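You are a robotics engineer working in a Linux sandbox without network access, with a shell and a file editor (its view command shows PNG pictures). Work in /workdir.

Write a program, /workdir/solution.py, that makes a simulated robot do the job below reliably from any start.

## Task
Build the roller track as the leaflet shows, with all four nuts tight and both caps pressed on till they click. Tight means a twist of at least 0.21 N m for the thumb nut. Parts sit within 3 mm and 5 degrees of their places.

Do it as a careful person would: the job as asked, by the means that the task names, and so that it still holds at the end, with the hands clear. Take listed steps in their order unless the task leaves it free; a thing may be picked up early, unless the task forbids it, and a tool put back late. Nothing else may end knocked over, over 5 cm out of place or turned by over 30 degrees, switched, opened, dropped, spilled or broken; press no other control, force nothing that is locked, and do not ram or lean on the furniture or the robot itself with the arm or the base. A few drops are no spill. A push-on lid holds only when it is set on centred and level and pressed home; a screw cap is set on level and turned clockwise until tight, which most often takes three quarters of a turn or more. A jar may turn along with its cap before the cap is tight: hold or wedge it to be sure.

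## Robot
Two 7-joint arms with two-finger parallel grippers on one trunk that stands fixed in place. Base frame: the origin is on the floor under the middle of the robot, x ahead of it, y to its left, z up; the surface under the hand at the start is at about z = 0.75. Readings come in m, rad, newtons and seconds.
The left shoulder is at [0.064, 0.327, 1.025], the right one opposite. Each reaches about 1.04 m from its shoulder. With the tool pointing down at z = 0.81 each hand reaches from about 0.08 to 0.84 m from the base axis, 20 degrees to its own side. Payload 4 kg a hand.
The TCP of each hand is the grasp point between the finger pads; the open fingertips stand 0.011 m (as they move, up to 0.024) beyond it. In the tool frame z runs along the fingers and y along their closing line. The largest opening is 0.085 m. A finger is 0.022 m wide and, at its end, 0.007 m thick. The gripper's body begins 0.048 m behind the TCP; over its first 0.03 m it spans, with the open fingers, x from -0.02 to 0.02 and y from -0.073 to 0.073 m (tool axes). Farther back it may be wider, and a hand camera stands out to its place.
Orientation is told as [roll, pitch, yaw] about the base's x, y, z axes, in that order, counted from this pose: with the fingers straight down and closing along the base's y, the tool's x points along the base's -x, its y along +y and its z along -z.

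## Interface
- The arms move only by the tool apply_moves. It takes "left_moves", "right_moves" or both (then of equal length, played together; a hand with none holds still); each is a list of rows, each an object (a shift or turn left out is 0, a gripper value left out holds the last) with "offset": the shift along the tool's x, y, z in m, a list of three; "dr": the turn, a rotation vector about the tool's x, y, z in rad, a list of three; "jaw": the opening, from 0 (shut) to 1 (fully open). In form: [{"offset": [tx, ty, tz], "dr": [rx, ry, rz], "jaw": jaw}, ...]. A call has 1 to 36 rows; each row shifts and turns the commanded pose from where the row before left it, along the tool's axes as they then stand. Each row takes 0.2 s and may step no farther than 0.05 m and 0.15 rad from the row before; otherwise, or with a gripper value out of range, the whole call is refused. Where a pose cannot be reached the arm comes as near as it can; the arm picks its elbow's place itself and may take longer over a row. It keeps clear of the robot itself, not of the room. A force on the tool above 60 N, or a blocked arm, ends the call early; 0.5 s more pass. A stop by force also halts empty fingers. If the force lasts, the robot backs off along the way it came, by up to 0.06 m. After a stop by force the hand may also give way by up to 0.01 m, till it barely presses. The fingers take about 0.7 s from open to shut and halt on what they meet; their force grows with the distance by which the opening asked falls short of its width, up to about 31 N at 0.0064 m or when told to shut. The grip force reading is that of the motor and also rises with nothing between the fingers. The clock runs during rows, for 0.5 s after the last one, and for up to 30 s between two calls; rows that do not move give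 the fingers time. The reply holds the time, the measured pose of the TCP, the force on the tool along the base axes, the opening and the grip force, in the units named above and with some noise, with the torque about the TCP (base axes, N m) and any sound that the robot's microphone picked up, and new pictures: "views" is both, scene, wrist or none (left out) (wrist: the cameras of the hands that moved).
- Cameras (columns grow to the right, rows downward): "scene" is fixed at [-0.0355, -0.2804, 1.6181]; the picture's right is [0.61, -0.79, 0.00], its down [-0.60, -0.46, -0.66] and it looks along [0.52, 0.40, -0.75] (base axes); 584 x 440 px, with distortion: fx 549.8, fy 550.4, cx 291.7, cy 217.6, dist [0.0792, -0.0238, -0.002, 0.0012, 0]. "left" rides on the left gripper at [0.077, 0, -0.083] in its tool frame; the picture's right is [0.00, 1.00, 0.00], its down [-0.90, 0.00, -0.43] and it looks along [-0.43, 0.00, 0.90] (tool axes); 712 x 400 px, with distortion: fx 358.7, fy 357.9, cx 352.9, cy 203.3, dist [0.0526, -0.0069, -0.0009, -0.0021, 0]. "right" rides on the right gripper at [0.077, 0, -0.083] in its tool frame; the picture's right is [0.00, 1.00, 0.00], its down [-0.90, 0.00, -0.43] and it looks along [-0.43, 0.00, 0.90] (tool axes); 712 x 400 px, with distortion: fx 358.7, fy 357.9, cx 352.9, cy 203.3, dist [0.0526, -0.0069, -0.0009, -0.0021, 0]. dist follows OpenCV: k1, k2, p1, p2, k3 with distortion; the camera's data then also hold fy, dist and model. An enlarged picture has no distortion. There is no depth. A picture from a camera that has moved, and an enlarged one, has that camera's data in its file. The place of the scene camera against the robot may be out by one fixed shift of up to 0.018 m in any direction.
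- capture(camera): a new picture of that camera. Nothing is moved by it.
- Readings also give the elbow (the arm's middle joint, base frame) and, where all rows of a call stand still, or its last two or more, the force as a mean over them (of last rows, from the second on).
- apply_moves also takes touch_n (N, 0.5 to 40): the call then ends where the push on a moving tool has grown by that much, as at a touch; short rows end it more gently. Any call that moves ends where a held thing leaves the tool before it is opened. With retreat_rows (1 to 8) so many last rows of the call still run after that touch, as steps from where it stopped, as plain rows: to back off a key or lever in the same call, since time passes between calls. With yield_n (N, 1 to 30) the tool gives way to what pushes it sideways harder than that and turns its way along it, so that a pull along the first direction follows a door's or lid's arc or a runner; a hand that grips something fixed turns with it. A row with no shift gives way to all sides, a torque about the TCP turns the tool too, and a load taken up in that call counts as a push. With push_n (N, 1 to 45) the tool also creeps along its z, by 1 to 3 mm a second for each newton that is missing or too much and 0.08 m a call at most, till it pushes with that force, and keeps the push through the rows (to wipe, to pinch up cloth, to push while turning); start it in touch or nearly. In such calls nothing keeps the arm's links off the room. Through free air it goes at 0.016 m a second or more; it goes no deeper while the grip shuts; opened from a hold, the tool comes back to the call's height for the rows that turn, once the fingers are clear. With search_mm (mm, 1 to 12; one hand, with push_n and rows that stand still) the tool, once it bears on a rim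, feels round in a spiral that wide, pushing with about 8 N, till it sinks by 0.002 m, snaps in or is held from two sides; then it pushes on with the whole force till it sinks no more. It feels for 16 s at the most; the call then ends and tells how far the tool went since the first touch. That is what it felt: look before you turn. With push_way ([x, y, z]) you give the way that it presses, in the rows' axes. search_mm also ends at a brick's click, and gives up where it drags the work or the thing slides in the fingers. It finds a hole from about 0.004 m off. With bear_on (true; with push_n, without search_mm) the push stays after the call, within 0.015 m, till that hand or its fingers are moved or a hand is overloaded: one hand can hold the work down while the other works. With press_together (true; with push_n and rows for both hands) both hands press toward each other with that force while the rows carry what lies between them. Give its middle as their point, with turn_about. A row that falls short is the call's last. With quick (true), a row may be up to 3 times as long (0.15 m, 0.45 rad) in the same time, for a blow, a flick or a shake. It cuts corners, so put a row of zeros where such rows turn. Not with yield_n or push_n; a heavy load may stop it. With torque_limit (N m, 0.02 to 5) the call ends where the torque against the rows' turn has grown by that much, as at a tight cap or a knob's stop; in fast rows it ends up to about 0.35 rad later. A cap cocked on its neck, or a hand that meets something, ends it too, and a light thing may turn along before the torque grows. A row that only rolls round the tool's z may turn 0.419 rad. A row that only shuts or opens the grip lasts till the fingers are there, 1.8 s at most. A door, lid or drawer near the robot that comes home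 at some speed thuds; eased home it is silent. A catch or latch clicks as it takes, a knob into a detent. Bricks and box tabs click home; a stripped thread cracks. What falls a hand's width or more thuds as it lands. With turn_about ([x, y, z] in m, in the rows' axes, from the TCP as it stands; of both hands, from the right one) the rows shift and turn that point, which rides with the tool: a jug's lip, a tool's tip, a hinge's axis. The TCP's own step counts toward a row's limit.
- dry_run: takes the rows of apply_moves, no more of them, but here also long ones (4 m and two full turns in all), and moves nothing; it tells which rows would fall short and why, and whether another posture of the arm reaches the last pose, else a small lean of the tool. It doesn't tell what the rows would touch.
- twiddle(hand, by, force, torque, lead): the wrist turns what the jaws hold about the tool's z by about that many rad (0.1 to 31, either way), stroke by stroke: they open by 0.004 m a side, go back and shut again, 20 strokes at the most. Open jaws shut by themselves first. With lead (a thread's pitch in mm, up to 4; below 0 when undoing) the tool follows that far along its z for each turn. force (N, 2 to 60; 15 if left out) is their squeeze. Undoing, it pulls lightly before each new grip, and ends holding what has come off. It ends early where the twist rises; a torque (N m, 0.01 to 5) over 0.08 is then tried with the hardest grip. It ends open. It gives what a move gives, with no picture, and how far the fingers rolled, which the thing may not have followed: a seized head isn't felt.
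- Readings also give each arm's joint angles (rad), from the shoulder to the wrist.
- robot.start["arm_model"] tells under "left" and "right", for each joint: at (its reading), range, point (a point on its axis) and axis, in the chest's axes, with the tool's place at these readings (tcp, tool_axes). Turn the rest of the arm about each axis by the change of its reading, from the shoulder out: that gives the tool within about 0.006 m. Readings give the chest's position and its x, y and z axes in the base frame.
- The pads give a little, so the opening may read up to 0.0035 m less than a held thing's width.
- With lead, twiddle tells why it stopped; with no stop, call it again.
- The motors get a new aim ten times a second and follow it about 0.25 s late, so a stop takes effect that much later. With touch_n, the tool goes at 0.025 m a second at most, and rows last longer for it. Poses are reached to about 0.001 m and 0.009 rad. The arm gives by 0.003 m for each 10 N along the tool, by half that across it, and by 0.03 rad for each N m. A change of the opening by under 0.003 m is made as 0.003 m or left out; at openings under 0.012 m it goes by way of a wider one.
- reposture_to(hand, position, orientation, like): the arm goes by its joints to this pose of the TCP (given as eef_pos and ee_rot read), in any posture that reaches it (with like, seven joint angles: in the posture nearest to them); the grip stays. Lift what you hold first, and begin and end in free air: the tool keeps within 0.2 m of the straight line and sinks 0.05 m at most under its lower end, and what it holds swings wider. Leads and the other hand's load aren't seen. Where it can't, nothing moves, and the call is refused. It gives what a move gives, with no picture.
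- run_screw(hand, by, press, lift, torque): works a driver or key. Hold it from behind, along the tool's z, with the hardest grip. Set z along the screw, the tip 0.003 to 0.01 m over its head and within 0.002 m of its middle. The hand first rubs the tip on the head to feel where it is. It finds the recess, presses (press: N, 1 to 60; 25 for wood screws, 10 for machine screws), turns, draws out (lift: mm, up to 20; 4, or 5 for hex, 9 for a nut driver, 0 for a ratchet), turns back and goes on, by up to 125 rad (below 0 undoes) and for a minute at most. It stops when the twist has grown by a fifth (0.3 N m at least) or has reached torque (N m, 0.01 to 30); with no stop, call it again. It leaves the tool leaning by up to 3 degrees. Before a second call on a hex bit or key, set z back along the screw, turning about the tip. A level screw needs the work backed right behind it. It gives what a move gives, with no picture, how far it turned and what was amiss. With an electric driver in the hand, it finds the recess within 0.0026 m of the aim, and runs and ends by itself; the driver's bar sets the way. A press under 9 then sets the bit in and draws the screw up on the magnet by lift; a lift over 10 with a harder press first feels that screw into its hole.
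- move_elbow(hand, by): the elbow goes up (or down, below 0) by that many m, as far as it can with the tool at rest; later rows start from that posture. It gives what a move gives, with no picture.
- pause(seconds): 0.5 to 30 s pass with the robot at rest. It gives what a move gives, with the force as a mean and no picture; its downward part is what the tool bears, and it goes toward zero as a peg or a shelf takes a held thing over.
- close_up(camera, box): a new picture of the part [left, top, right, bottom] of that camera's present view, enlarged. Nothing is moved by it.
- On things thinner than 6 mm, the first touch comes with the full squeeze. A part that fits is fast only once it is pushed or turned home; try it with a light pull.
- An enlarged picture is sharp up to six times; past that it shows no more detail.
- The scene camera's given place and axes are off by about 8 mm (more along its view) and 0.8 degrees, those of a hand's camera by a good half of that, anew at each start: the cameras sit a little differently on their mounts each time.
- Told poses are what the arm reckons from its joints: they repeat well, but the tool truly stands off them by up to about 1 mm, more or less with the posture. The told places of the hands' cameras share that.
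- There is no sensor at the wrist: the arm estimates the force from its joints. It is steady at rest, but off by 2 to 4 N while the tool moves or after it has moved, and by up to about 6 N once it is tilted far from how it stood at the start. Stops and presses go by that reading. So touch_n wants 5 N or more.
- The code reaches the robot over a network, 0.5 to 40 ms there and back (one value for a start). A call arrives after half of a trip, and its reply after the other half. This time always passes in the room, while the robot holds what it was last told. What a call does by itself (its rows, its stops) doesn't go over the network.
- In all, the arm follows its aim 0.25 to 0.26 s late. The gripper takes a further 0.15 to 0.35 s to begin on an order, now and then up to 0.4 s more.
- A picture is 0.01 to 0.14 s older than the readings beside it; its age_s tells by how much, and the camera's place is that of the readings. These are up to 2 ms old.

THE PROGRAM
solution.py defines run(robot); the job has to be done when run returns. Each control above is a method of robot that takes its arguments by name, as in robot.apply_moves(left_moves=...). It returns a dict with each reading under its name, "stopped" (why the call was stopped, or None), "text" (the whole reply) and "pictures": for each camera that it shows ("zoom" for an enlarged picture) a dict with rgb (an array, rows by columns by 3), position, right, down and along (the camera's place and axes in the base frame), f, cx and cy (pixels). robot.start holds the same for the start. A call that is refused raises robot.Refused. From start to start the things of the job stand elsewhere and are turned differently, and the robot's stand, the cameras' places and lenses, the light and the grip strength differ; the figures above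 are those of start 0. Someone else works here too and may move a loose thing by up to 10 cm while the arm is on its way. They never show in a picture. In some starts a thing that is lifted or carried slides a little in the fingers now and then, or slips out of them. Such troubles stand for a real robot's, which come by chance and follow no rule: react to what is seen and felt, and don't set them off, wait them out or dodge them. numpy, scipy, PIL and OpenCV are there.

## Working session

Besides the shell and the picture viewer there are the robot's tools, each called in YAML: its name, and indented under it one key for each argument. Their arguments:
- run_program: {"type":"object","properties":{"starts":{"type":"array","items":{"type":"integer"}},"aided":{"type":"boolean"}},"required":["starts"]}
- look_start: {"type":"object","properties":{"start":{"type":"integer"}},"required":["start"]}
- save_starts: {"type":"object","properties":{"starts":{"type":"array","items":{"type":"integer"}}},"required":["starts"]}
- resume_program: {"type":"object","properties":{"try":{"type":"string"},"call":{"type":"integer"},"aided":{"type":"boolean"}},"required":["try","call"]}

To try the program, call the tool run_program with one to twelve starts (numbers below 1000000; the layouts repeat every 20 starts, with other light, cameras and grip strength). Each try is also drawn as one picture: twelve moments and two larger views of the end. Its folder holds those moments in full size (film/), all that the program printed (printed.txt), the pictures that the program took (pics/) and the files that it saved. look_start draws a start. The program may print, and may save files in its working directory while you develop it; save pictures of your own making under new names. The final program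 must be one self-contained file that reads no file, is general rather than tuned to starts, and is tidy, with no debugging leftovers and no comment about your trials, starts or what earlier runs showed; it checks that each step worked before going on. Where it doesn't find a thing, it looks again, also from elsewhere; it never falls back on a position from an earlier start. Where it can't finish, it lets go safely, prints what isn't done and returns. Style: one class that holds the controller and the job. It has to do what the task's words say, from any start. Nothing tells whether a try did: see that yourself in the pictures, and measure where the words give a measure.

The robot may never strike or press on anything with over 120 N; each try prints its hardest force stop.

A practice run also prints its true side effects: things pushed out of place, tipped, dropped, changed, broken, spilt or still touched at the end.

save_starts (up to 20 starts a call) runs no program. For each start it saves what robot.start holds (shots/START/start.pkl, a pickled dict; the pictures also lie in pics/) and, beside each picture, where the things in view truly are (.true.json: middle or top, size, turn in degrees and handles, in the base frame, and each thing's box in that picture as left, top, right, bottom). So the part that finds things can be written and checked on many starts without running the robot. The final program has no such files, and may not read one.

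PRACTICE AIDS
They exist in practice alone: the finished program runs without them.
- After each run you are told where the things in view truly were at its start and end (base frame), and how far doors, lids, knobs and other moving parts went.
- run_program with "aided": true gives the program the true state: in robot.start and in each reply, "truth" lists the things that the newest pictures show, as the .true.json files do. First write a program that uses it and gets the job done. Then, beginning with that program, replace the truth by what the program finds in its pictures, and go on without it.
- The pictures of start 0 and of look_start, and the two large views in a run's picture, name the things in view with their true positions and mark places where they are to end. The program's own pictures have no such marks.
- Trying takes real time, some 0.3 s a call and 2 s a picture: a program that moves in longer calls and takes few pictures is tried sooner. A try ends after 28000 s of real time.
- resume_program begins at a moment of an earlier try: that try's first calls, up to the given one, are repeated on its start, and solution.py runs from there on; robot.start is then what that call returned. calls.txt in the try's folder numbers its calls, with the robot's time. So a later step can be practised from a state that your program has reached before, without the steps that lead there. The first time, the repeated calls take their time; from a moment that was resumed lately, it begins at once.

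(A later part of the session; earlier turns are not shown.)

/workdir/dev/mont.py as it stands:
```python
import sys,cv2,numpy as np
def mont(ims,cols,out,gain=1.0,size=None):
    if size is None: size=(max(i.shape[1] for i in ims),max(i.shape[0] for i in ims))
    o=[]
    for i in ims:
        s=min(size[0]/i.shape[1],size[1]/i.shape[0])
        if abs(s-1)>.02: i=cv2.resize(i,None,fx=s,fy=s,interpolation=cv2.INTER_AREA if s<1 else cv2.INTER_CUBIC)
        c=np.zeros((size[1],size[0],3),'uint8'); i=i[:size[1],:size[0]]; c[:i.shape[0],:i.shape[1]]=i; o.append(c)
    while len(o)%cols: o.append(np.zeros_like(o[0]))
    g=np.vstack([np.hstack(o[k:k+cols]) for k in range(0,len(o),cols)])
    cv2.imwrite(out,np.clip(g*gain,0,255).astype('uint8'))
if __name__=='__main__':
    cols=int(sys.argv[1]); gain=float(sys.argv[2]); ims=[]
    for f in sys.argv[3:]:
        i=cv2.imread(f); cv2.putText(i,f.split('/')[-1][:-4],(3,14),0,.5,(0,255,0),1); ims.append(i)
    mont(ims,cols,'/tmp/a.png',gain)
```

```bash
cd /workdir; cat dev/wrap.py dev/rails.py dev/off.py dev/ev.sh dev/sub.py; ls runs; ls runs/024* | head -30
```

```text
# ======================= development wrapper (not part of the final program)
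import pickle, time, traceback
np.set_printoptions(precision=4, suppress=True, linewidth=200)
NAMES = {'frame': 'track frame', 'roller': 'steel roller', 'cap': 'peg cap'}
class Dev(RollerTrack):
    def __init__(s, robot):
        s.log = open('log.pkl', 'wb'); s.n = 0; s.f = open('trace.txt', 'w', buffering=1); s.truth = robot.start.get('truth'); s.t0 = time.time()
        super().__init__(robot)
    def p(s, *a): print(f'#{s.n} t{s.state["time"]:.0f}', *a, file=s.f)
    def call(s, control, **k):
        s.n += 1; r = super().call(control, **k)
        if r.get('truth'): s.truth = r['truth']
        if r.get('pictures'):
            pickle.dump({**{a: b for a, b in s.state.items() if a not in ('pictures', 'arm_model')}, 'truth': r.get('truth'), 'pictures': r['pictures'], 'call': control, 'args': k, 'n': s.n, 'world': s.world()}, s.log); s.log.flush()
        else:
            h = 'right' if control == 'pause' else k.get('hand') or [a for a in SIDE if a + '_moves' in k][0]; L = s.state
            extra = ' | '.join(l for l in r['text'].split('\n') if not l.startswith(('left_', 'right_', 'time', 'chest')) and 'joints allow' not in l)
            s.p('   ', control[:5], h[0], np.array(L[h + '_eef_pos']), np.round(L[h + '_ee_rot'], 2), 'F', L[h + '_force'], 'Mz', L[h + '_moment'][2], 'w', L[h + '_width'], 'q', np.round(L[h + '_joint angles'], 1), extra[:260])
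        return r
    def world(s):
        return dict(frame=s.frame and s.frame.pose.copy(), mount={h: m.copy() for h, m in s.mount.items()}, gain=dict(s.gain), surface=s.surface,
                    parts=[(p.kind.name, p.pose.copy(), p.seat) for p in s.parts], held=s.held and (s.held.part.kind.name, s.held.hand, s.held.grip.copy()))
    def err(s, kind, T):
        ts = [t for t in s.truth or [] if t['name'] == NAMES.get(kind.name, kind.name)]
        if not ts: return ''
        c = T[:3, 3] + (0.0395 * UP if kind is FRAME else 0); t = min(ts, key=lambda t: norm(np.array(t['centre']) - c))
        return f'err {np.round((c - t["centre"]) * 1e3, 1)} true yaw {t["yaw"]} tilt {t["tilt"]}'
    def desc(s, kind, T): return f'{kind.name} {T[:3, 3]} z{np.round(T[:3, 2], 2)} x{np.round(T[:2, 0], 3)} {s.err(kind, T)}'
    def fit(s, *a, **k):
        s.prevfit = getattr(s, 'lastfit', None); s.lastfit = super().fit(*a, **k); s.fits.append(s.lastfit); return s.lastfit
    def calibrate(s, h):
        super().calibrate(h); s.p('calib', h, np.round(s.mount[h][:3, 3] * 1e3, 1), np.round(turn_of(s.mount[h]) * 1e3, 1), 'sup %.2f' % max(s.lastfit.support, 0), s.desc(FRAME, s.frame.pose))
    def survey(s):
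        s.insurvey = True
        try: super().survey()
        finally: s.insurvey = False
        s.p('survey', s.desc(FRAME, s.frame.pose), [(k.name[:5], [round(float(p.score), 2) for p in s.parts if p.kind is k and p.seat is None]) for k in LEAFLET_ORDER])
    def identify(s, part):
        r = super().identify(part)
        if not s.insurvey: s.p('identify', 'sup %.2f' % r.support, r.scores.round(2), s.desc(part.kind, part.pose))
        return r
    def report(s, t): s.p('TROUBLE', t); super().report(t)
    insurvey = False; fits = []
    def track_frame(s, view, *a):
        b = s.frame.pose.copy(); s.fits = []; super().track_frame(view, *a)
        s.p('track', 'sup %.2f' % max(f.support for f in s.fits), np.round((s.frame.pose - b)[:3, 3] * 1e3, 1), 'yaw %.1f' % (turn_of(s.frame.pose)[2] * 1e3), s.err(FRAME, s.frame.pose))
    def plan(s, part, *a, **k):
        t = time.time(); r = super().plan(part, *a, **k)
        s.p('plan', part.kind.name, k, '%.1fs' % (time.time() - t), r and (r.hand, round(float(r.cost), 2), 'pick', np.round(np.degrees(np.hstack(yaw_and_lean(r.tool, 0))[:3])), 'place', np.round(np.degrees(np.hstack(yaw_and_lean(r.goal @ inv(r.grip), 0))[:3])), 'grip', np.round(r.grip[:3, 3] * 1e3, 1), r.room)); return r
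    def plan_drag(s, part):
        r = super().plan_drag(part); s.p('plandrag', part.kind.name, r.hand, (r.goal - part.pose)[:3, 3], 'yaw %.0f' % np.degrees(yaw_and_lean(r.tool, 0)[0]), (r.tool - part.pose)[:3, 3]); return r
    def measure_in_hand(s):
        b = s.held.grip.copy(); s.fits = []
        try: super().measure_in_hand()
        finally:
            g = s.held.grip; s.p('inhand', 'sup', np.round([f.support for f in s.fits], 2), np.round((g - b)[:3, 3] * 1e3, 1), np.round(turn_of(g @ inv(b)) * 1e3), s.desc(s.held.part.kind, s.tool(s.held.hand) @ g))
    def sits(s, part, seat):
        r = None
        try: r = super().sits(part, seat); return r
        finally: s.p('review' if s.insurvey else 'confirm', r, 'sup %.2f' % s.lastfit.support, np.round((s.lastfit.pose - s.frame.pose @ seat)[:3, 3] * 1e3, 1), s.desc(part.kind, s.lastfit.pose))
def run(robot):
    d = Dev(robot)
    try: d.run()
    except Exception: print(traceback.format_exc()[-700:]); d.p(traceback.format_exc())
    finally: print('sim', d.state['time'], 'real', round(time.time() - d.t0), 'calls', d.n)

import os
START = int(os.getcwd().split('start')[-1].split('_')[0]) if 'start' in os.getcwd() else -1
RNG = np.random.default_rng(START + 7)
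LEAFLET_ORDER = [ROLLER, RAIL]
class Dev(Dev):
    drops = 0
    def open_seats(s, kind):
        return [] if kind is ROLLER else super().open_seats(kind)
    def draw_nearer(s): pass
    def find_loose(s, kind, last):
        super().find_loose(kind, last)
        if kind is RAIL:
            for k in (NUT, STOP, CAP): super().find_loose(k, [])
    def insert(s, seat):
        others = s.loose(RAIL)
        if not others or s.drops >= 3: return super().insert(seat)
        s.drops += 1; plan = s.held; o = others[0].pose; h = plan.hand
        across = unit(np.cross(UP, o[:3, 0])); across *= np.sign(across[0]) * (1 if o[0, 3] < s.frame.pose[0, 3] - .165 else -1)
        mode = (START + s.drops) % 3
        off, yaw, high = [(RNG.uniform(.0205, .023), 0, .004), (RNG.uniform(.012, .03), RNG.uniform(-.12, .12), .04), (RNG.uniform(-.005, .025), RNG.uniform(-.03, .03), .05)][mode]
        now = s.tool(h) @ plan.grip
        dy = (np.arctan2(o[1, 0], o[0, 0]) - np.arctan2(now[1, 0], now[0, 0]) + QUARTER) % np.pi - QUARTER
        at = o[:3, 3] + off * across + RNG.uniform(-.02, .02) * o[:3, 0]; at[2] = s.surface + .007 + high + .016
        goal = nudged(now, at - now[:3, 3], (dy + yaw) * UP)
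        s.travel(h, goal @ inv(plan.grip)); s.set_jaws(h, .04); s.set_jaws(h, 0)
        raise RuntimeError(f'INJECTED drop mode {mode} off {off:.4f} yaw {yaw:.2f}')
    def report(s, t):
        s.p('TROUBLE', t); print(f'{s.state["time"]:.0f} {t}'[:70])
    def survey(s):
        super().survey()
        s.p('loose', [(p.pose[:3, 3].round(3).tolist(), p.pose[:3, 0].round(2).tolist(), round(p.pose[2, 2], 2)) for p in s.loose(RAIL)])
PATIENCE = 10
# offline harness with the real class: exec(open('/workdir/dev/off.py').read())
import itertools,sys,pickle,time,json,os,glob; sys.path.insert(0,'/workdir/dev')
from mont import mont
_p=sorted(glob.glob('/workdir/src/*.py'))
exec(''.join(open(f).read() for f in _p)+open('/workdir/dev/wrap.py').read())
def entries(run):
    f=open(f'/workdir/runs/{run}/log.pkl','rb')
    while True:
        try: e=pickle.load(f)
        except EOFError: return
        yield from e if isinstance(e,list) else [e]
def restore(d,v):
    w=v.state['world']; d.state=v.state; d.mount=w['mount']; d.gain=w['gain']; d.surface=w['surface']; K={k.name:k for k in LEAFLET_ORDER}
    d.calibrated=set(SIDE); d.frame=Record(kind=FRAME,pose=w['frame']); d.parts=[Record(kind=K[n],pose=p,seat=s,home=False,turned=0,views=[]) for n,p,s in w['parts']]
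    h=w['held']; d.held=h and Record(hand=h[1],grip=h[2].copy(),width=K[h[0]].widths[0],part=Record(kind=K[h[0]])); d.truth=v.truth or d.truth
def offline(run):
    s=int(run.split('start')[1].split('_')[0]); st=pickle.load(open(f'/workdir/shots/{s%20}/start.pkl','rb'))
    cwd=os.getcwd(); os.chdir('/tmp'); d=Dev(Record(start=st)); os.chdir(cwd); d.f=sys.stdout
    d.things=json.load(open(f'/workdir/shots/{s%20}/pics/000_scene.true.json'))['things']; d.truth=d.things
    out=[]
    for e in entries(run):
        for k,p in e['pictures'].items():
            h=e['args'].get('camera',k)
            if h=='scene': continue
            d.state=e; w=d.make_view(h,p); w.truth=e.get('truth'); w.zoom=k=='zoom'; w.opening=e[h+'_width']; w.n=e['n']; w.state=e; out.append(w)
    return d,out
def draw(v,view,items,gain=None,reach=.001,fingers=False,screens=[]):
    gain=gain or 130/np.median(view.rgb)
    im=np.clip(view.rgb[...,::-1]*gain,0,255).astype('uint8').copy(); cam=v.camera(view)
    for kind,T in items:
        t=v.trace(kind,T,view,reach,screens)
        for r in t:
            u=project(view,cam,r[:3])[0]; ok=abs(r[7])<.0004+r[6]
            cv2.circle(im,(int(u[0]*8),int(u[1]*8)),8,(0,255,0) if ok else (0,0,255),-1,cv2.LINE_AA,3)
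    if fingers:
        for b in finger_blocks(view.opening):
            c=project(view,cam,placed(view.tool,b.corners))[0]; cv2.polylines(im,[cv2.convexHull(np.clip(c,-2000,2000).astype('i4'))],True,(255,0,255),1)
    return im
def prep(r):
    d,V=offline(r); p=d.p; d.p=lambda *a:None; V0=[v for v in V if not v.zoom]
    m=[i for i,v in enumerate(V0) if v.hand!=V0[0].hand][0]
    for W in (V0[:m],V0[m:2*m]):
        h=W[0].hand; d.balance(h,W[:4]); d.overview=W[:4]; d.find_frame(); d.match_camera(h,W)
    d.overview=V0[:4]+V0[m:m+4]; d.find_frame(); d.p=p; return d,V,{v.n:v for v in V}
def truth(v,kind,near):
    ts=[t for t in v.truth if t['name']==NAMES.get(kind.name,kind.name)]; return min(ts,key=lambda t:norm(np.array(t['centre'])-near))
def crop(d,v,items,point,half,size=420,pts=None):
    im=draw(d,v,[]); cam=d.camera(v); u,z=project(v,cam,point); h=int(half*v.focal[0]/z); s=size/(2*h)
    c=cv2.resize(cv2.getRectSubPix(im,(2*h,2*h),(float(u[0]),float(u[1]))),(size,size),interpolation=cv2.INTER_CUBIC)
    for k,T in items:
        for t in d.trace(k,T,v,.001,[]):
            w=(project(v,cam,t[:3])[0]-u+h)*s; cv2.circle(c,(int(w[0]),int(w[1])),2,(0,255,0) if abs(t[7])<.0004 else (0,0,255),-1)
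    return c
def survey_views(V,n,k=8):
    """The 8 overview views of the survey that ended at call n."""
    W=[v for v in V if not v.zoom and v.n<=n and v.tool[2,3]>1.02 and abs(v.tool[2,2])>.995]
    return W[-k:]
def topimg(d,views,h=None,box=(.25,.95,-.55,.5),scale=3):
    h=d.surface if h is None else h
    im=np.dstack([d.top_view(views,h,[v.rgb[...,k]*d.gain[v.hand][k] for v in views]) for k in (2,1,0)])
    i0,i1=[int((x-.2)/CELL) for x in box[:2]]; j0,j1=[int((y+.66)/CELL) for y in box[2:]]
    im=np.clip(im[i0:i1,j0:j1][::-1,::-1]*150,0,255).astype('uint8'); return cv2.resize(im,None,fx=scale,fy=scale,interpolation=cv2.INTER_CUBIC)
def load(run,*ranges):
    global entries
    e0=entries; entries=lambda r:(e for e in itertools.takewhile(lambda e:e['n']<=max(hi for lo,hi in ranges),e0(r)) if any(lo<=e['n']<=hi for lo,hi in ranges))
    try: return offline(run)
    finally: entries=e0
#!/bin/bash
# events of a run: ev.sh RUN [grep pattern] [width]
grep -v '^#[0-9]* t[0-9]*     ' /workdir/runs/$1/trace.txt | grep -E "${2:-.}" | sed 's/ true yaw/ ty/; s/np.float64//g; s/array//g; s/  */ /g' | cut -c1-${3:-170}
def sub(p,*pairs):
    p='/workdir/'+p; s=open(p).read()
    for a,b in pairs:
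        assert a in s,(p,a); s=s.replace(a,b)
    open(p,'w').write(s)
def redef(p,name,new):
    """replace method/function `name` (up to next def/decorator/section at the same indent) by new text"""
    import re
    p='/workdir/'+p; s=open(p).read()
    m=re.search(r'^( *)(@staticmethod\n *)?def '+name+r'\(',s,re.M); ind=m.group(1)
    e=re.search(r'^\n+(?=%s(def |@|# ---)|\S)'%ind,s[m.end():],re.M); end=m.end()+e.start() if e else len(s)
    open(p,'w').write(s[:m.start()]+new.strip('\n')+'\n'+s[end:])
002_start2
003_start4
004_start0
005_start0
006_start0
007_start0
008_start13
008_start8
009_start10
009_start11
009_start17
009_start8
010_start19
010_start3
010_start8
011_start0
011_start13
011_start19
011_start2
011_start3
011_start9
012_start21
012_start22
012_start23
012_start24
012_start25
012_start26
012_start27
012_start32
012_start35
012_start39
013_start0
013_start2
013_start3
013_start8
014_start43
014_start44
014_start45
014_start46
014_start47
014_start48
014_start50
014_start51
014_start54
014_start56
014_start57
014_start58
015_start58
015_start60
015_start61
015_start62
015_start63
015_start64
015_start65
015_start66
015_start67
015_start72
015_start73
015_start75
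016_start80
016_start81
016_start83
016_start87
016_start88
016_start90
016_start91
016_start92
016_start93
016_start94
016_start96
016_start98
017_start80
017_start81
017_start82
017_start83
017_start85
017_start88
017_start89
017_start90
017_start91
017_start92
017_start93
017_start96
018_start108
018_start109
018_start110
018_start111
018_start112
018_start113
018_start114
018_start115
018_start116
018_start117
018_start118
018_start119
020_start1010
020_start1051
020_start1065
020_start1071
021_start1019
021_start80
021_start81
021_start82
021_start83
021_start85
021_start89
021_start90
021_start93
021_start96
022_start100
022_start101
022_start102
022_start103
022_start104
022_start105
022_start106
022_start107
022_start129
022_start130
022_start131
022_start138
023_start0
023_start1
023_start11
023_start13
023_start17
023_start18
023_start2
023_start3
023_start4
023_start5
023_start7
023_start8
024_start120
024_start122
024_start124
024_start126
024_start128
024_start132
024_start133
024_start134
024_start135
024_start136
024_start137
024_start139
runs/024_start120:
calls.txt
film
film.png
log.pkl
pics
printed.txt
solution.py
trace.txt

runs/024_start122:
calls.txt
film
film.png
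log.pkl
pics
printed.txt
solution.py
trace.txt

runs/024_start124:
calls.txt
film
film.png
log.pkl
pics
printed.txt
solution.py
trace.txt
```

```bash
cd /workdir; grep -n "snap" runs/024_start135/trace.txt | cut -c1-330; echo; tail -32 runs/024_start135/trace.txt | cut -c1-330
```

```text
519:#465 t1500     apply r [ 0.5659 -0.1758  0.8675] [ 0.01 -0.   -1.05] F [-10.3, -6.3, 41.9] Mz 0.11 w 0.0 q [-0.   0.8 -0.5  1.5  0.4  1.   1.5] heard: snap

#453 t1479     apply r [ 0.6551 -0.1764  0.8577] [ 0.    0.   -2.09] F [1.3, -0.7, 0.8] Mz -0.13 w 0.0159 q [ 0.1  0.9 -0.3  1.1  0.2  1.2  0.7] stopped in row 6 (right hand): the force on the tool changed by as much as was asked; the commanded pose now lies on the row's line, as far along as the tool got
#454 t1486     apply r [ 0.6546 -0.1772  0.8577] [ 0.01  0.02 -2.09] F [1.7, 0.4, -0.7] Mz -0.1 w 0.0159 q [ 0.1  0.9 -0.3  1.1  0.2  1.1  0.7] the right tool went since the first touch: [-0.0009, -0.0009, 0.0002] | stopped in row 8 (right hand): it sank and bears again, or is held from two sides; the commanded pose is now the m
#455 t1487     apply r [ 0.6546 -0.1772  0.8577] [ 0.01  0.02 -2.09] F [0.9, 0.1, -1.1] Mz -0.09 w 0.0397 q [ 0.1  0.9 -0.3  1.1  0.2  1.1  0.7] 
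#456 t1488     apply r [ 0.6541 -0.1775  0.8828] [ 0.01  0.02 -2.09] F [1.1, -1.0, -1.2] Mz -0.16 w 0.0397 q [ 0.1  0.9 -0.3  1.1  0.2  1.2  0.7] 
#457 t1490     apply r [ 0.654  -0.1768  0.9325] [ 0.01  0.02 -2.09] F [0.4, -1.4, -0.5] Mz 0.02 w 0.0603 q [ 0.1  0.8 -0.3  1.   0.2  1.3  0.7] 
#458 t1490 track sup 0.84 [-0.   0.2  0. ] yaw 0.7 
#459 t1490 confirm True sup 0.86 [0.2 0.1 0.2] cap [ 0.6556 -0.1765  0.8392] z[0. 0. 1.] x[1.    0.001] 
#460 t1492     apply r [ 0.5657 -0.1769  0.914 ] [ 0.   -0.   -1.04] F [0.9, -0.5, -0.8] Mz 0.21 w 0.0 q [-0.   0.7 -0.6  1.4  0.4  1.2  1.5] 
#461 t1493     apply r [ 0.5647 -0.1766  0.8935] [-0.   -0.   -1.05] F [-0.2, -0.7, 0.3] Mz 0.09 w 0.0 q [-0.   0.7 -0.5  1.4  0.4  1.1  1.5] 
#462 t1494     apply r [ 0.5657 -0.1764  0.8733] [ 0.    0.01 -1.05] F [0.7, -1.0, 0.0] Mz -0.02 w 0.0 q [-0.   0.8 -0.5  1.4  0.4  1.1  1.5] 
#463 t1496     apply r [ 0.5662 -0.1756  0.8685] [ 0.    0.   -1.05] F [-4.9, -4.1, 19.9] Mz 0.13 w 0.0 q [-0.   0.8 -0.5  1.5  0.4  1.   1.5] 
#464 t1498     apply r [ 0.5666 -0.1753  0.868 ] [ 0.01  0.   -1.05] F [-7.1, -4.7, 30.5] Mz 0.09 w 0.0 q [-0.   0.8 -0.5  1.5  0.4  1.   1.5] 
#465 t1500     apply r [ 0.5659 -0.1758  0.8675] [ 0.01 -0.   -1.05] F [-10.3, -6.3, 41.9] Mz 0.11 w 0.0 q [-0.   0.8 -0.5  1.5  0.4  1.   1.5] heard: snap
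#466 t1501     apply r [ 0.5656 -0.1759  0.8677] [ 0.    0.   -1.05] F [-6.2, -4.1, 24.5] Mz 0.08 w 0.0 q [-0.   0.8 -0.5  1.5  0.4  1.   1.5] 
#467 t1503     apply r [ 0.5652 -0.1758  0.8682] [ 0.    0.   -1.05] F [0.5, -1.7, 0.0] Mz 0.09 w 0.0107 q [-0.   0.8 -0.5  1.5  0.4  1.   1.5] 
#468 t1504     apply r [ 0.5652 -0.1763  0.8797] [ 0.    0.   -1.05] F [0.4, -1.0, -0.4] Mz -0.07 w 0.0107 q [-0.   0.7 -0.5  1.4  0.4  1.1  1.5] 
#469 t1505     apply r [ 0.5658 -0.1768  0.9293] [ 0.    0.01 -1.05] F [0.4, -0.9, 0.1] Mz -0.04 w 0.06 q [-0.   0.7 -0.6  1.4  0.4  1.2  1.5] 
#470 t1507     apply r [ 0.6553 -0.1762  0.9125] [-0.   -0.   -1.04] F [0.0, -1.6, 0.8] Mz 0.13 w 0.0 q [ 0.   0.9 -0.5  1.   0.4  1.3  1.6] 
#471 t1508     apply r [ 0.6555 -0.1767  0.8937] [ 0.    0.   -1.05] F [0.1, -1.2, -0.1] Mz -0.03 w 0.0 q [ 0.   0.9 -0.5  1.   0.4  1.3  1.6] 
#472 t1509     apply r [ 0.6551 -0.1756  0.874 ] [ 0.    0.   -1.05] F [1.0, -0.3, -0.4] Mz 0.12 w 0.0 q [ 0.   0.9 -0.5  1.1  0.4  1.2  1.6] 
#473 t1512     apply r [ 0.6565 -0.1749  0.8684] [ 0.01 -0.   -1.05] F [-3.3, -2.7, 19.8] Mz -0.01 w 0.0 q [ 0.   0.9 -0.5  1.1  0.4  1.2  1.6] 
#474 t1514     apply r [ 0.6571 -0.1746  0.8679] [ 0.01 -0.   -1.05] F [-7.3, -3.8, 29.9] Mz -0.09 w 0.0 q [ 0.   0.9 -0.5  1.1  0.4  1.2  1.6] 
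#475 t1516     apply r [ 0.6571 -0.1745  0.8677] [ 0.01 -0.01 -1.05] F [-11.8, -5.4, 41.1] Mz -0.09 w 0.0 q [ 0.   0.9 -0.5  1.1  0.4  1.2  1.6] 
#476 t1518     apply r [ 0.6571 -0.1745  0.8677] [ 0.02 -0.01 -1.05] F [-11.7, -5.1, 44.7] Mz -0.09 w 0.0 q [ 0.   0.9 -0.5  1.1  0.4  1.2  1.6] 
#477 t1519     apply r [ 0.6597 -0.1738  0.8677] [ 0.02 -0.   -1.05] F [-1.4, -0.8, 28.6] Mz 0.15 w 0.0 q [ 0.   0.9 -0.5  1.1  0.4  1.2  1.6] 
#478 t1521     apply r [ 0.6605 -0.1732  0.8698] [ 0.02 -0.   -1.05] F [0.8, -1.4, 1.1] Mz -0.01 w 0.0107 q [ 0.   0.9 -0.5  1.1  0.4  1.2  1.6] 
#479 t1522     apply r [ 0.6554 -0.1762  0.8704] [ 0.   -0.   -1.05] F [0.9, -1.0, 0.8] Mz 0.02 w 0.0107 q [ 0.   0.9 -0.5  1.1  0.4  1.2  1.6] 
#480 t1523     apply r [ 0.6559 -0.1761  0.9203] [-0.   -0.   -1.04] F [1.1, -0.5, 0.1] Mz -0.08 w 0.06 q [ 0.   0.9 -0.5  1.   0.4  1.4  1.6] 
#481 t1523 track sup 0.86 [0.1 0.4 0. ] yaw 1.0 
#482 t1523 confirm True sup 0.84 [ 0.8 -0.1  3. ] cap [ 0.6564 -0.1762  0.837 ] z[ 0. -0.  1.] x[1.    0.001] 
#483 t1525     apply r [ 0.6554 -0.1761  0.9837] [ 0.   -0.   -1.04] F [0.9, -0.1, -0.8] Mz 0.07 w 0.06 q [ 0.1  0.8 -0.5  0.8  0.4  1.5  1.7] 
#484 t1528     repos r [ 0.3401 -0.4801  1.0305] [ 0.   -0.   -1.57] F [1.0, -1.3, 0.7] Mz -0.08 w 0.06 q [-1.   0.1 -0.5  1.8  0.   1.2  2. ] 
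```

```bash
cd /workdir; for r in runs/018_* runs/022_* runs/024_* runs/020_*; do echo -n "$r: "; grep "snap" $r/trace.txt | sed -E 's/.*F (\[[^]]*\]).*/\1/' | tr '\n' ' '; echo; done
```

```text
runs/018_start108: [-5.4, -2.6, 30.8] [-2.9, -2.5, 30.3] 
runs/018_start109: [-3.0, -2.0, 19.0] [-8.7, -5.0, 31.0] 
runs/018_start110: [-1.5, -1.3, 19.5] [-4.5, -3.9, 30.1] 
runs/018_start111: 
runs/018_start112: [-4.3, -2.0, 19.7] [-4.1, -1.1, 19.6] 
runs/018_start113: [-2.4, -3.2, 20.0] [-3.9, -3.4, 20.6] 
runs/018_start114: [-5.4, -3.0, 20.0] [-6.3, -5.2, 29.3] 
runs/018_start115: [-4.0, -4.2, 20.2] [-7.0, -3.3, 29.9] 
runs/018_start116: [-6.2, -5.5, 29.5] [-4.4, -2.9, 19.9] 
runs/018_start117: [-5.9, -1.9, 30.3] [-3.3, -3.0, 20.3] 
runs/018_start118: [-6.6, -1.1, 20.0] [-8.6, -3.6, 29.6] 
runs/018_start119: [-3.3, 2.4, 20.3] [-4.4, -1.1, 21.1] 
runs/022_start100: [-3.1, -1.3, 18.9] [-4.9, -4.4, 28.9] 
runs/022_start101: [-3.5, -2.4, 19.2] [-3.7, -0.7, 20.3] 
runs/022_start102: [-9.5, -3.3, 40.1] [-3.9, -2.0, 19.8] 
runs/022_start103: [-5.0, -3.0, 20.7] [-7.2, -1.9, 29.9] 
runs/022_start104: 
runs/022_start105: [-4.1, -3.3, 20.9] [-8.1, -3.9, 30.1] 
runs/022_start106: [-3.6, -2.8, 19.7] [-8.5, -3.8, 29.6] 
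runs/022_start107: [-4.7, -3.9, 20.1] [-4.6, -3.3, 20.2] 
runs/022_start129: [-5.4, -4.9, 30.0] [-7.8, -3.9, 29.2] 
runs/022_start130: [-3.3, -4.1, 19.2] [-6.6, -4.7, 29.4] 
runs/022_start131: [-2.8, -0.6, 19.1] [-7.9, -2.2, 30.4] 
runs/022_start138: [-4.2, -3.9, 29.3] [-8.0, -5.1, 29.0] 
runs/024_start120: [-5.4, -3.5, 30.2] [-5.5, -3.1, 19.8] 
runs/024_start122: [-4.8, -1.4, 18.9] [-8.0, -3.3, 29.9] 
runs/024_start124: [-3.0, -1.2, 20.1] [-4.7, -1.9, 19.6] 
runs/024_start126: [-3.2, -2.6, 19.9] [-6.5, -2.4, 31.0] 
runs/024_start128: [-3.7, -5.6, 30.8] [-1.4, -0.8, 19.0] 
runs/024_start132: [-4.0, -3.5, 20.4] [-4.8, -3.0, 28.9] 
runs/024_start133: [-6.3, -4.3, 30.3] [-7.1, -3.0, 30.3] 
runs/024_start134: [-4.7, -3.4, 20.4] [-4.1, -2.1, 19.8] 
runs/024_start135: [-10.3, -6.3, 41.9] 
runs/024_start136: [-3.4, -2.3, 19.2] [-4.3, -1.9, 20.2] 
runs/024_start137: [-2.3, -4.9, 19.1] [-4.8, -1.5, 20.2] 
runs/024_start139: 
runs/020_start1010: 
runs/020_start1051: 
runs/020_start1065: 
runs/020_start1071: 
```

```bash
cd /workdir; sed -n '458,476p' runs/024_start135/calls.txt | cut -c1-200; cat dev/e5.py | head -40; dev/ev.sh 024_start139 'cap|TROUBLE' 210 | sed -n '1,70p'
```

```text
458 1489.6 s capture
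459 1489.7 s close_up
460 1492.0 s apply_moves
461 1492.7 s apply_moves
462 1493.7 s apply_moves
463 1495.8 s apply_moves
464 1497.9 s apply_moves
465 1500.0 s apply_moves
466 1500.7 s apply_moves
467 1502.7 s apply_moves
468 1503.8 s apply_moves
469 1505.2 s apply_moves
470 1506.8 s apply_moves
471 1507.5 s apply_moves
472 1509.4 s apply_moves
473 1511.5 s apply_moves
474 1513.6 s apply_moves
475 1515.7 s apply_moves
476 1517.8 s apply_moves
def run(robot):
    print('wall', time.strftime('%X'))
    b = B(robot); H = np.pi / 2; h = 'right'
    def T(n): return [(t['centre'], t['yaw'], t['tilt']) for t in b.things(n)]
    f = np.array(b.things('track frame')[0]['centre']); f[2] = 0
    st = b.things('end stop')[0]; caps = [np.array(t['centre']) for t in b.things('peg cap')]; nuts = sorted(b.things('thumb nut'), key=lambda t: -t['centre'][2])
    b.go('left', [0.38, 0.40, 1.05], 0.8, show=False)
    c = np.array(st['centre']); y = np.radians(st['yaw'] + 90); y = -0.1 - (-0.1 - y) % np.pi
    b.go(h, c + [0, 0, 0.12], y, jaw=0.04, show=False); b.pic(h)
    b.go(h, c + [0, 0, 0.016], y, step=0.02); b.jaw(h, 0)
    b.go(h, c + [0, 0, 0.14], y, show=False); b.pic(h)
    t = f + [0, -0.153, 0.798 + 0.015 + 0.016]
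    b.go(h, t + [0, 0, 0.07], 0, show=False); b.go(h, t + [0, 0, 0.043], 0, step=0.01); b.pic(h)
    b.go(h, t + [0, 0, -0.003], 0, step=0.004, touch_n=8); b.jaw(h, 0.034, False); b.go(h, t + [0, 0, 0.07], 0, show=False); b.pic(h); print(T('end stop'))
    for k, c in enumerate(caps):
        b.go(h, [c[0], c[1], 0.9], -0.8, jaw=0.034, show=False); b.pic(h)
        b.go(h, c + [0, 0, 0.019], -0.8, step=0.02); b.jaw(h, 0)
        b.go(h, [c[0], c[1], 0.9], -0.8, show=False); b.pic(h)
        t = f + [0.045 * (2 * k - 1), -0.153, 0.837 + 0.027]
        b.go(h, t + [0, 0, 0.03], 0, show=False); b.go(h, t + [0, 0, 0.003], 0, step=0.01); b.pic(h); print(T('peg cap'))
        if k == 0:
            for i in range(9): b.go(h, t + [0, 0, -0.002 * i], 0, step=0.002, still=2)
        else:
            r = b.call('apply_moves', right_moves=[{}] * 6, push_n=35, search_mm=3); b.show(h, r=r)
        b.pic(h); print(T('peg cap'))
        b.jaw(h, 0.034); b.go(h, t + [0, 0, 0.05], 0, show=False); b.pic(h); print(T('peg cap'))
    n = nuts[0]; c = np.array(n['centre']); y = -1.0 + (np.radians(n['yaw']) + 1.0 + np.pi / 12) % (np.pi / 6) - np.pi / 12 + np.pi / 12
    b.go(h, [c[0], c[1], 0.9], y, jaw=0.045, show=False)
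    b.go(h, c + [0, 0, 0.019], y, step=0.02); b.jaw(h, 0)
    b.go(h, [c[0], c[1], 0.9], y, show=False)
    t = f + [-0.085, -0.085, 0.824 + 0.027]
    b.go(h, t + [0, 0, 0.03], -0.2, show=False); b.go(h, t + [0.0015, 0.0015, 0.003], -0.2, step=0.01)
    r = b.call('apply_moves', right_moves=[{}] * 6, push_n=8, search_mm=3); b.show(h, r=r); b.pic(h); print(T('thumb nut'))
    for i in range(4):
        r = b.call('apply_moves', right_moves=[{'dr': [0, 0, np.pi / 8]}] * 8, torque_limit=0.3); b.show(h, r=r); print(b.dt)
        r = b.call('apply_moves', right_moves=[{'jaw': 0.036 / 0.085}] + [{'dr': [0, 0, -np.pi / 8]}] * 8 + [{'offset': [0, 0, 0.0005]}, {'jaw': 0}]); b.show(h, r=r); print(b.dt)
    b.pic(h); print(T('thumb nut'))
    r = b.call('twiddle', hand=h, by=1.5, lead=1.0, torque=0.3); b.show(h, r=r)
    r = b.call('twiddle', hand=h, by=1.0, lead=1.0, torque=0.3); b.show(h, r=r)
    b.go(h, t + [0, 0, 0.06], show=False); b.pic(h); print(T('thumb nut'), T('track frame'))
#61 t99 survey frame [0.6093 0.0753 0.7584] z[0. 0. 1.] x[ 1. -0.001] [('rolle', [0.75, 0.73, 0.73, 0.72, 0.71, 0.7]), ('guide', [0.91, 0.89]), ('thumb', [0.83, 0.83, 0.8, 0.74]), ('end s', [0.89]), ('cap', [0.
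#224 t338 survey frame [0.5716 0.0784 0.7584] z[0. 0. 1.] x[1. 0.012] [('rolle', []), ('guide', [0.89]), ('thumb', [0.83, 0.83, 0.81, 0.8]), ('end s', [0.89]), ('cap', [0.87, 0.77])]
#251 t399 TROUBLE the fingers did not close on the thumb nut as they should
#282 t442 survey frame [0.5717 0.0782 0.7584] z[0. 0. 1.] x[1. 0.013] [('rolle', []), ('guide', []), ('thumb', [0.82, 0.81, 0.79, 0.78]), ('end s', [0.87]), ('cap', [0.87, 0.75])]
#438 t1450 plan cap {} 0.2s ('right', 0.52, 'pick', ([-53., -0., -0.]), 'place', ([-149., -0., 0.]), 'grip', ([ 0., -0., 20.]), 0.011)
#438 t1450 plan cap {} 0.2s ('right', 0.52, 'pick', ([-53., -0., -0.]), 'place', ([-149., -0., 0.]), 'grip', ([ 0., -0., 20.]), 0.011)
#443 t1463 identify sup 0.81 [0.66 0.76 0.73 0.84] cap [ 0.6916 -0.2001 0.7677] z[ 0. -0. 1.] x[ 0.907 -0.422] 
#443 t1463 plan cap {} 0.2s ('right', 0.37, 'pick', ([-55., 0., 0.]), 'place', ([-149., -0., 0.]), 'grip', ([ 0., 0., 20.]), 0.011)
#451 t1475 inhand sup [0.8 0.8 0.81 0.81 0.62 0.63 0.26] [-0.1 -0.3 -0.6] [1. 1. 0.] cap [ 0.5281 -0.0744 0.8587] z[ 0. -0. 1.] x[-0.86 -0.509] 
#459 t1488 confirm True sup 0.86 [ 1. -0.1 0.1] cap [ 0.5292 -0.0753 0.8395] z[ 0. -0. 1.] x[1. 0.012] 
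#459 t1488 plan cap {} 0.2s None
#459 t1488 plan cap {} 0.2s None
#459 t1488 plan cap {'final': False, 'slant': 0, 'onward': [0]} 0.2s None
#459 t1488 plan cap {'final': False, 'slant': 0, 'onward': [0]} 0.2s None
#459 t1488 plan cap {'final': False, 'slant': 0, 'onward': [0]} 0.2s None
#459 t1488 plan cap {'final': False} 0.3s None
#459 t1488 plan cap {'final': False} 0.3s None
#459 t1488 plan cap {'final': False} 0.3s ('right', 5.16, 'pick', ([-120., -35., 20.]), 'place', ([ 90., -50., 0.]), 'grip', ([-1.2, 0. , 26.6]), 0.011)
#459 t1488 plan cap {'final': False} 0.6s ('left', 4.78, 'pick', ([ 90., -50., 0.]), 'place', ([ -0., -0., -40.]), 'grip', ([-1.2, 0. , 26.6]), 0.011)
#459 t1488 plan cap {'final': False} 0.5s ('right', 5.18, 'pick', ([-60., -35., -20.]), 'place', ([ 90., -50., 0.]), 'grip', ([-1.2, -0. , 26.6]), 0.011)
#459 t1488 plan cap {'final': False} 0.7s ('left', 5.82, 'pick', ([-30., -15., -26.]), 'place', ([-180., -0., -60.]), 'grip', ([-3.5, -0. , 25.5]), 0.011)
#459 t1488 plan cap {'final': False} 0.3s ('left', 4.8, 'pick', ([ 0., 0., -40.]), 'place', ([-180., -0., -50.]), 'grip', ([-1.2, -0. , 26.6]), 0.011)
#459 t1488 plan cap {'final': False} 0.4s None
#459 t1488 plan cap {'final': False} 0.4s ('right', 6.61, 'pick', ([ 60., 35., -20.]), 'place', ([ 90., -50., 0.]), 'grip', ([-1.2, -0. , 26.6]), 0.011)
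#459 t1488 plan cap {'final': False} 0.4s ('right', 7.19, 'pick', ([90., 40., -0.]), 'place', ([ 90., -50., 0.]), 'grip', ([-1.2, -0. , 26.6]), 0.011)
#459 t1488 plan cap {'final': False} 0.4s ('right', 6.61, 'pick', ([120., 35., 20.]), 'place', ([ 90., -50., 0.]), 'grip', ([-1.2, 0. , 26.6]), 0.011)
#459 t1488 plan cap {'final': False} 0.4s None
#459 t1488 plan cap {'final': False, 'slant': 0, 'onward': [inf, inf, (5.161198327055403), (4.783644504986834), (5.181389797050798), (5.821958631715168), (4.799505481570427), inf, (6.60849629928805), (7.1912200
#462 t1502 identify sup 0.77 [0.56 0.61 0.74 0.86] cap [ 0.5924 -0.3482 0.761 ] z[-0. -0. -1.] x[0.601 0.8 ] 
#462 t1502 plan cap {} 0.2s None
#462 t1502 plan cap {'final': False, 'slant': 0, 'onward': [0]} 0.2s None
#462 t1502 plan cap {'final': False, 'slant': 0, 'onward': [0]} 0.2s None
#462 t1502 plan cap {'final': False, 'slant': 0, 'onward': [0]} 0.2s None
#462 t1502 plan cap {'final': False} 0.3s None
#462 t1502 plan cap {'final': False} 0.2s None
#462 t1502 plan cap {'final': False} 0.3s ('right', 5.41, 'pick', ([-120., -35., 20.]), 'place', ([ 90., -50., 0.]), 'grip', ([-1.2, 0. , 26.6]), 0.011)
#462 t1502 plan cap {'final': False} 0.3s ('left', 4.78, 'pick', ([ 90., -50., 0.]), 'place', ([ -0., -0., -40.]), 'grip', ([-1.2, 0. , 26.6]), 0.011)
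#462 t1502 plan cap {'final': False} 0.4s ('right', 5.33, 'pick', ([120., -43., -25.]), 'place', ([-120., -35., 20.]), 'grip', ([-1.2, 0. , 26.6]), 0.011)
#462 t1502 plan cap {'final': False} 0.5s ('left', 5.82, 'pick', ([-30., -15., -26.]), 'place', ([-180., -0., -60.]), 'grip', ([-3.5, -0. , 25.5]), 0.011)
#462 t1502 plan cap {'final': False} 0.2s ('left', 4.8, 'pick', ([ 0., 0., -40.]), 'place', ([-180., -0., -50.]), 'grip', ([-1.2, -0. , 26.6]), 0.011)
#462 t1502 plan cap {'final': False} 0.3s None
#462 t1502 plan cap {'final': False} 0.3s ('right', 6.71, 'pick', ([ 60., 35., -20.]), 'place', ([ 90., -50., 0.]), 'grip', ([-1.2, -0. , 26.6]), 0.011)
#462 t1502 plan cap {'final': False} 0.3s ('right', 7.27, 'pick', ([90., 40., -0.]), 'place', ([ 90., -50., 0.]), 'grip', ([-1.2, -0. , 26.6]), 0.011)
#462 t1502 plan cap {'final': False} 0.3s ('right', 6.71, 'pick', ([120., 35., 20.]), 'place', ([ 90., -50., 0.]), 'grip', ([-1.2, 0. , 26.6]), 0.011)
#462 t1502 plan cap {'final': False} 0.3s None
#462 t1502 plan cap {'final': False, 'slant': 0, 'onward': [inf, inf, (5.405330002050121), (4.783644504986834), (5.328234259863852), (5.821958631715168), (4.799505481570427), inf, (6.713126534999295), (7.272355
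#466 t1513 TROUBLE the fingers did not close on the cap as they should
#497 t1561 review True sup 0.83 [ 0.6 0.2 -1. ] cap [ 0.5286 -0.075 0.8384] z[0.01 0. 1. ] x[1. 0.012] 
#497 t1561 survey frame [0.5711 0.0783 0.7584] z[0. 0. 1.] x[1. 0.012] [('rolle', []), ('guide', []), ('thumb', []), ('end s', []), ('cap', [0.87])]
#497 t1561 plan cap {} 0.2s None
#497 t1561 plan cap {} 0.2s None
#497 t1561 plan cap {'final': False, 'slant': 0, 'onward': [0]} 0.2s None
#497 t1561 plan cap {'final': False, 'slant': 0, 'onward': [0]} 0.2s None
#497 t1561 plan cap {'final': False, 'slant': 0, 'onward': [0]} 0.2s None
#497 t1561 plan cap {'final': False} 0.2s ('right', 5.88, 'pick', ([-180., -0., 30.]), 'place', ([-45., 42., 42.]), 'grip', ([-3.5, -0. , 25.5]), 0.011)
#497 t1561 plan cap {'final': False} 0.4s None
#497 t1561 plan cap {'final': False} 0.8s None
#497 t1561 plan cap {'final': False} 0.9s None
#497 t1561 plan cap {'final': False} 0.7s None
#497 t1561 plan cap {'final': False} 0.7s None
#497 t1561 plan cap {'final': False} 0.3s ('left', 4.84, 'pick', ([ 0., 0., -40.]), 'place', ([-165., 13., -48.]), 'grip', ([-1.2, -0. , 26.6]), 0.011)
#497 t1561 plan cap {'final': False} 0.2s ('left', 4.85, 'pick', ([ 30., 20., -35.]), 'place', ([-165., 13., -48.]), 'grip', ([-1.2, 0. , 26.6]), 0.011)
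#497 t1561 plan cap {'final': False} 0.3s ('right', 5.97, 'pick', ([ 60., 26., -15.]), 'place', ([-45., 42., 42.]), 'grip', ([-3.5, 0. , 25.5]), 0.011)
#497 t1561 plan cap {'final': False} 0.3s ('right', 5.97, 'pick', ([90., 30., -0.]), 'place', ([-45., 42., 42.]), 'grip', ([-3.5, -0. , 25.5]), 0.011)
#497 t1561 plan cap {'final': False} 0.4s ('right', 5.95, 'pick', ([120., 26., 15.]), 'place', ([-45., 42., 42.]), 'grip', ([-3.5, 0. , 25.5]), 0.011)
#497 t1561 plan cap {'final': False} 0.3s ('right', 5.92, 'pick', ([150., 15., 26.]), 'place', ([-45., 42., 42.]), 'grip', ([-3.5, 0. , 25.5]), 0.011)
#497 t1561 plan cap {'final': False, 'slant': 0, 'onward': [(5.881558448354622), inf, inf, inf, inf, inf, (4.84429102046961), (4.845123754847895), (5.966747982950849), (5.973942611208088), (5.954190123507835), 
#500 t1589 identify sup 0.83 [0.69 0.64 0.85 0.85] cap [ 0.5896 -0.3493 0.7612] z[-0. -0. -1.] x[0.218 0.976] 
#500 t1589 plan cap {} 0.2s None
#500 t1589 plan cap {'final': False, 'slant': 0, 'onward': [0]} 0.2s None
```

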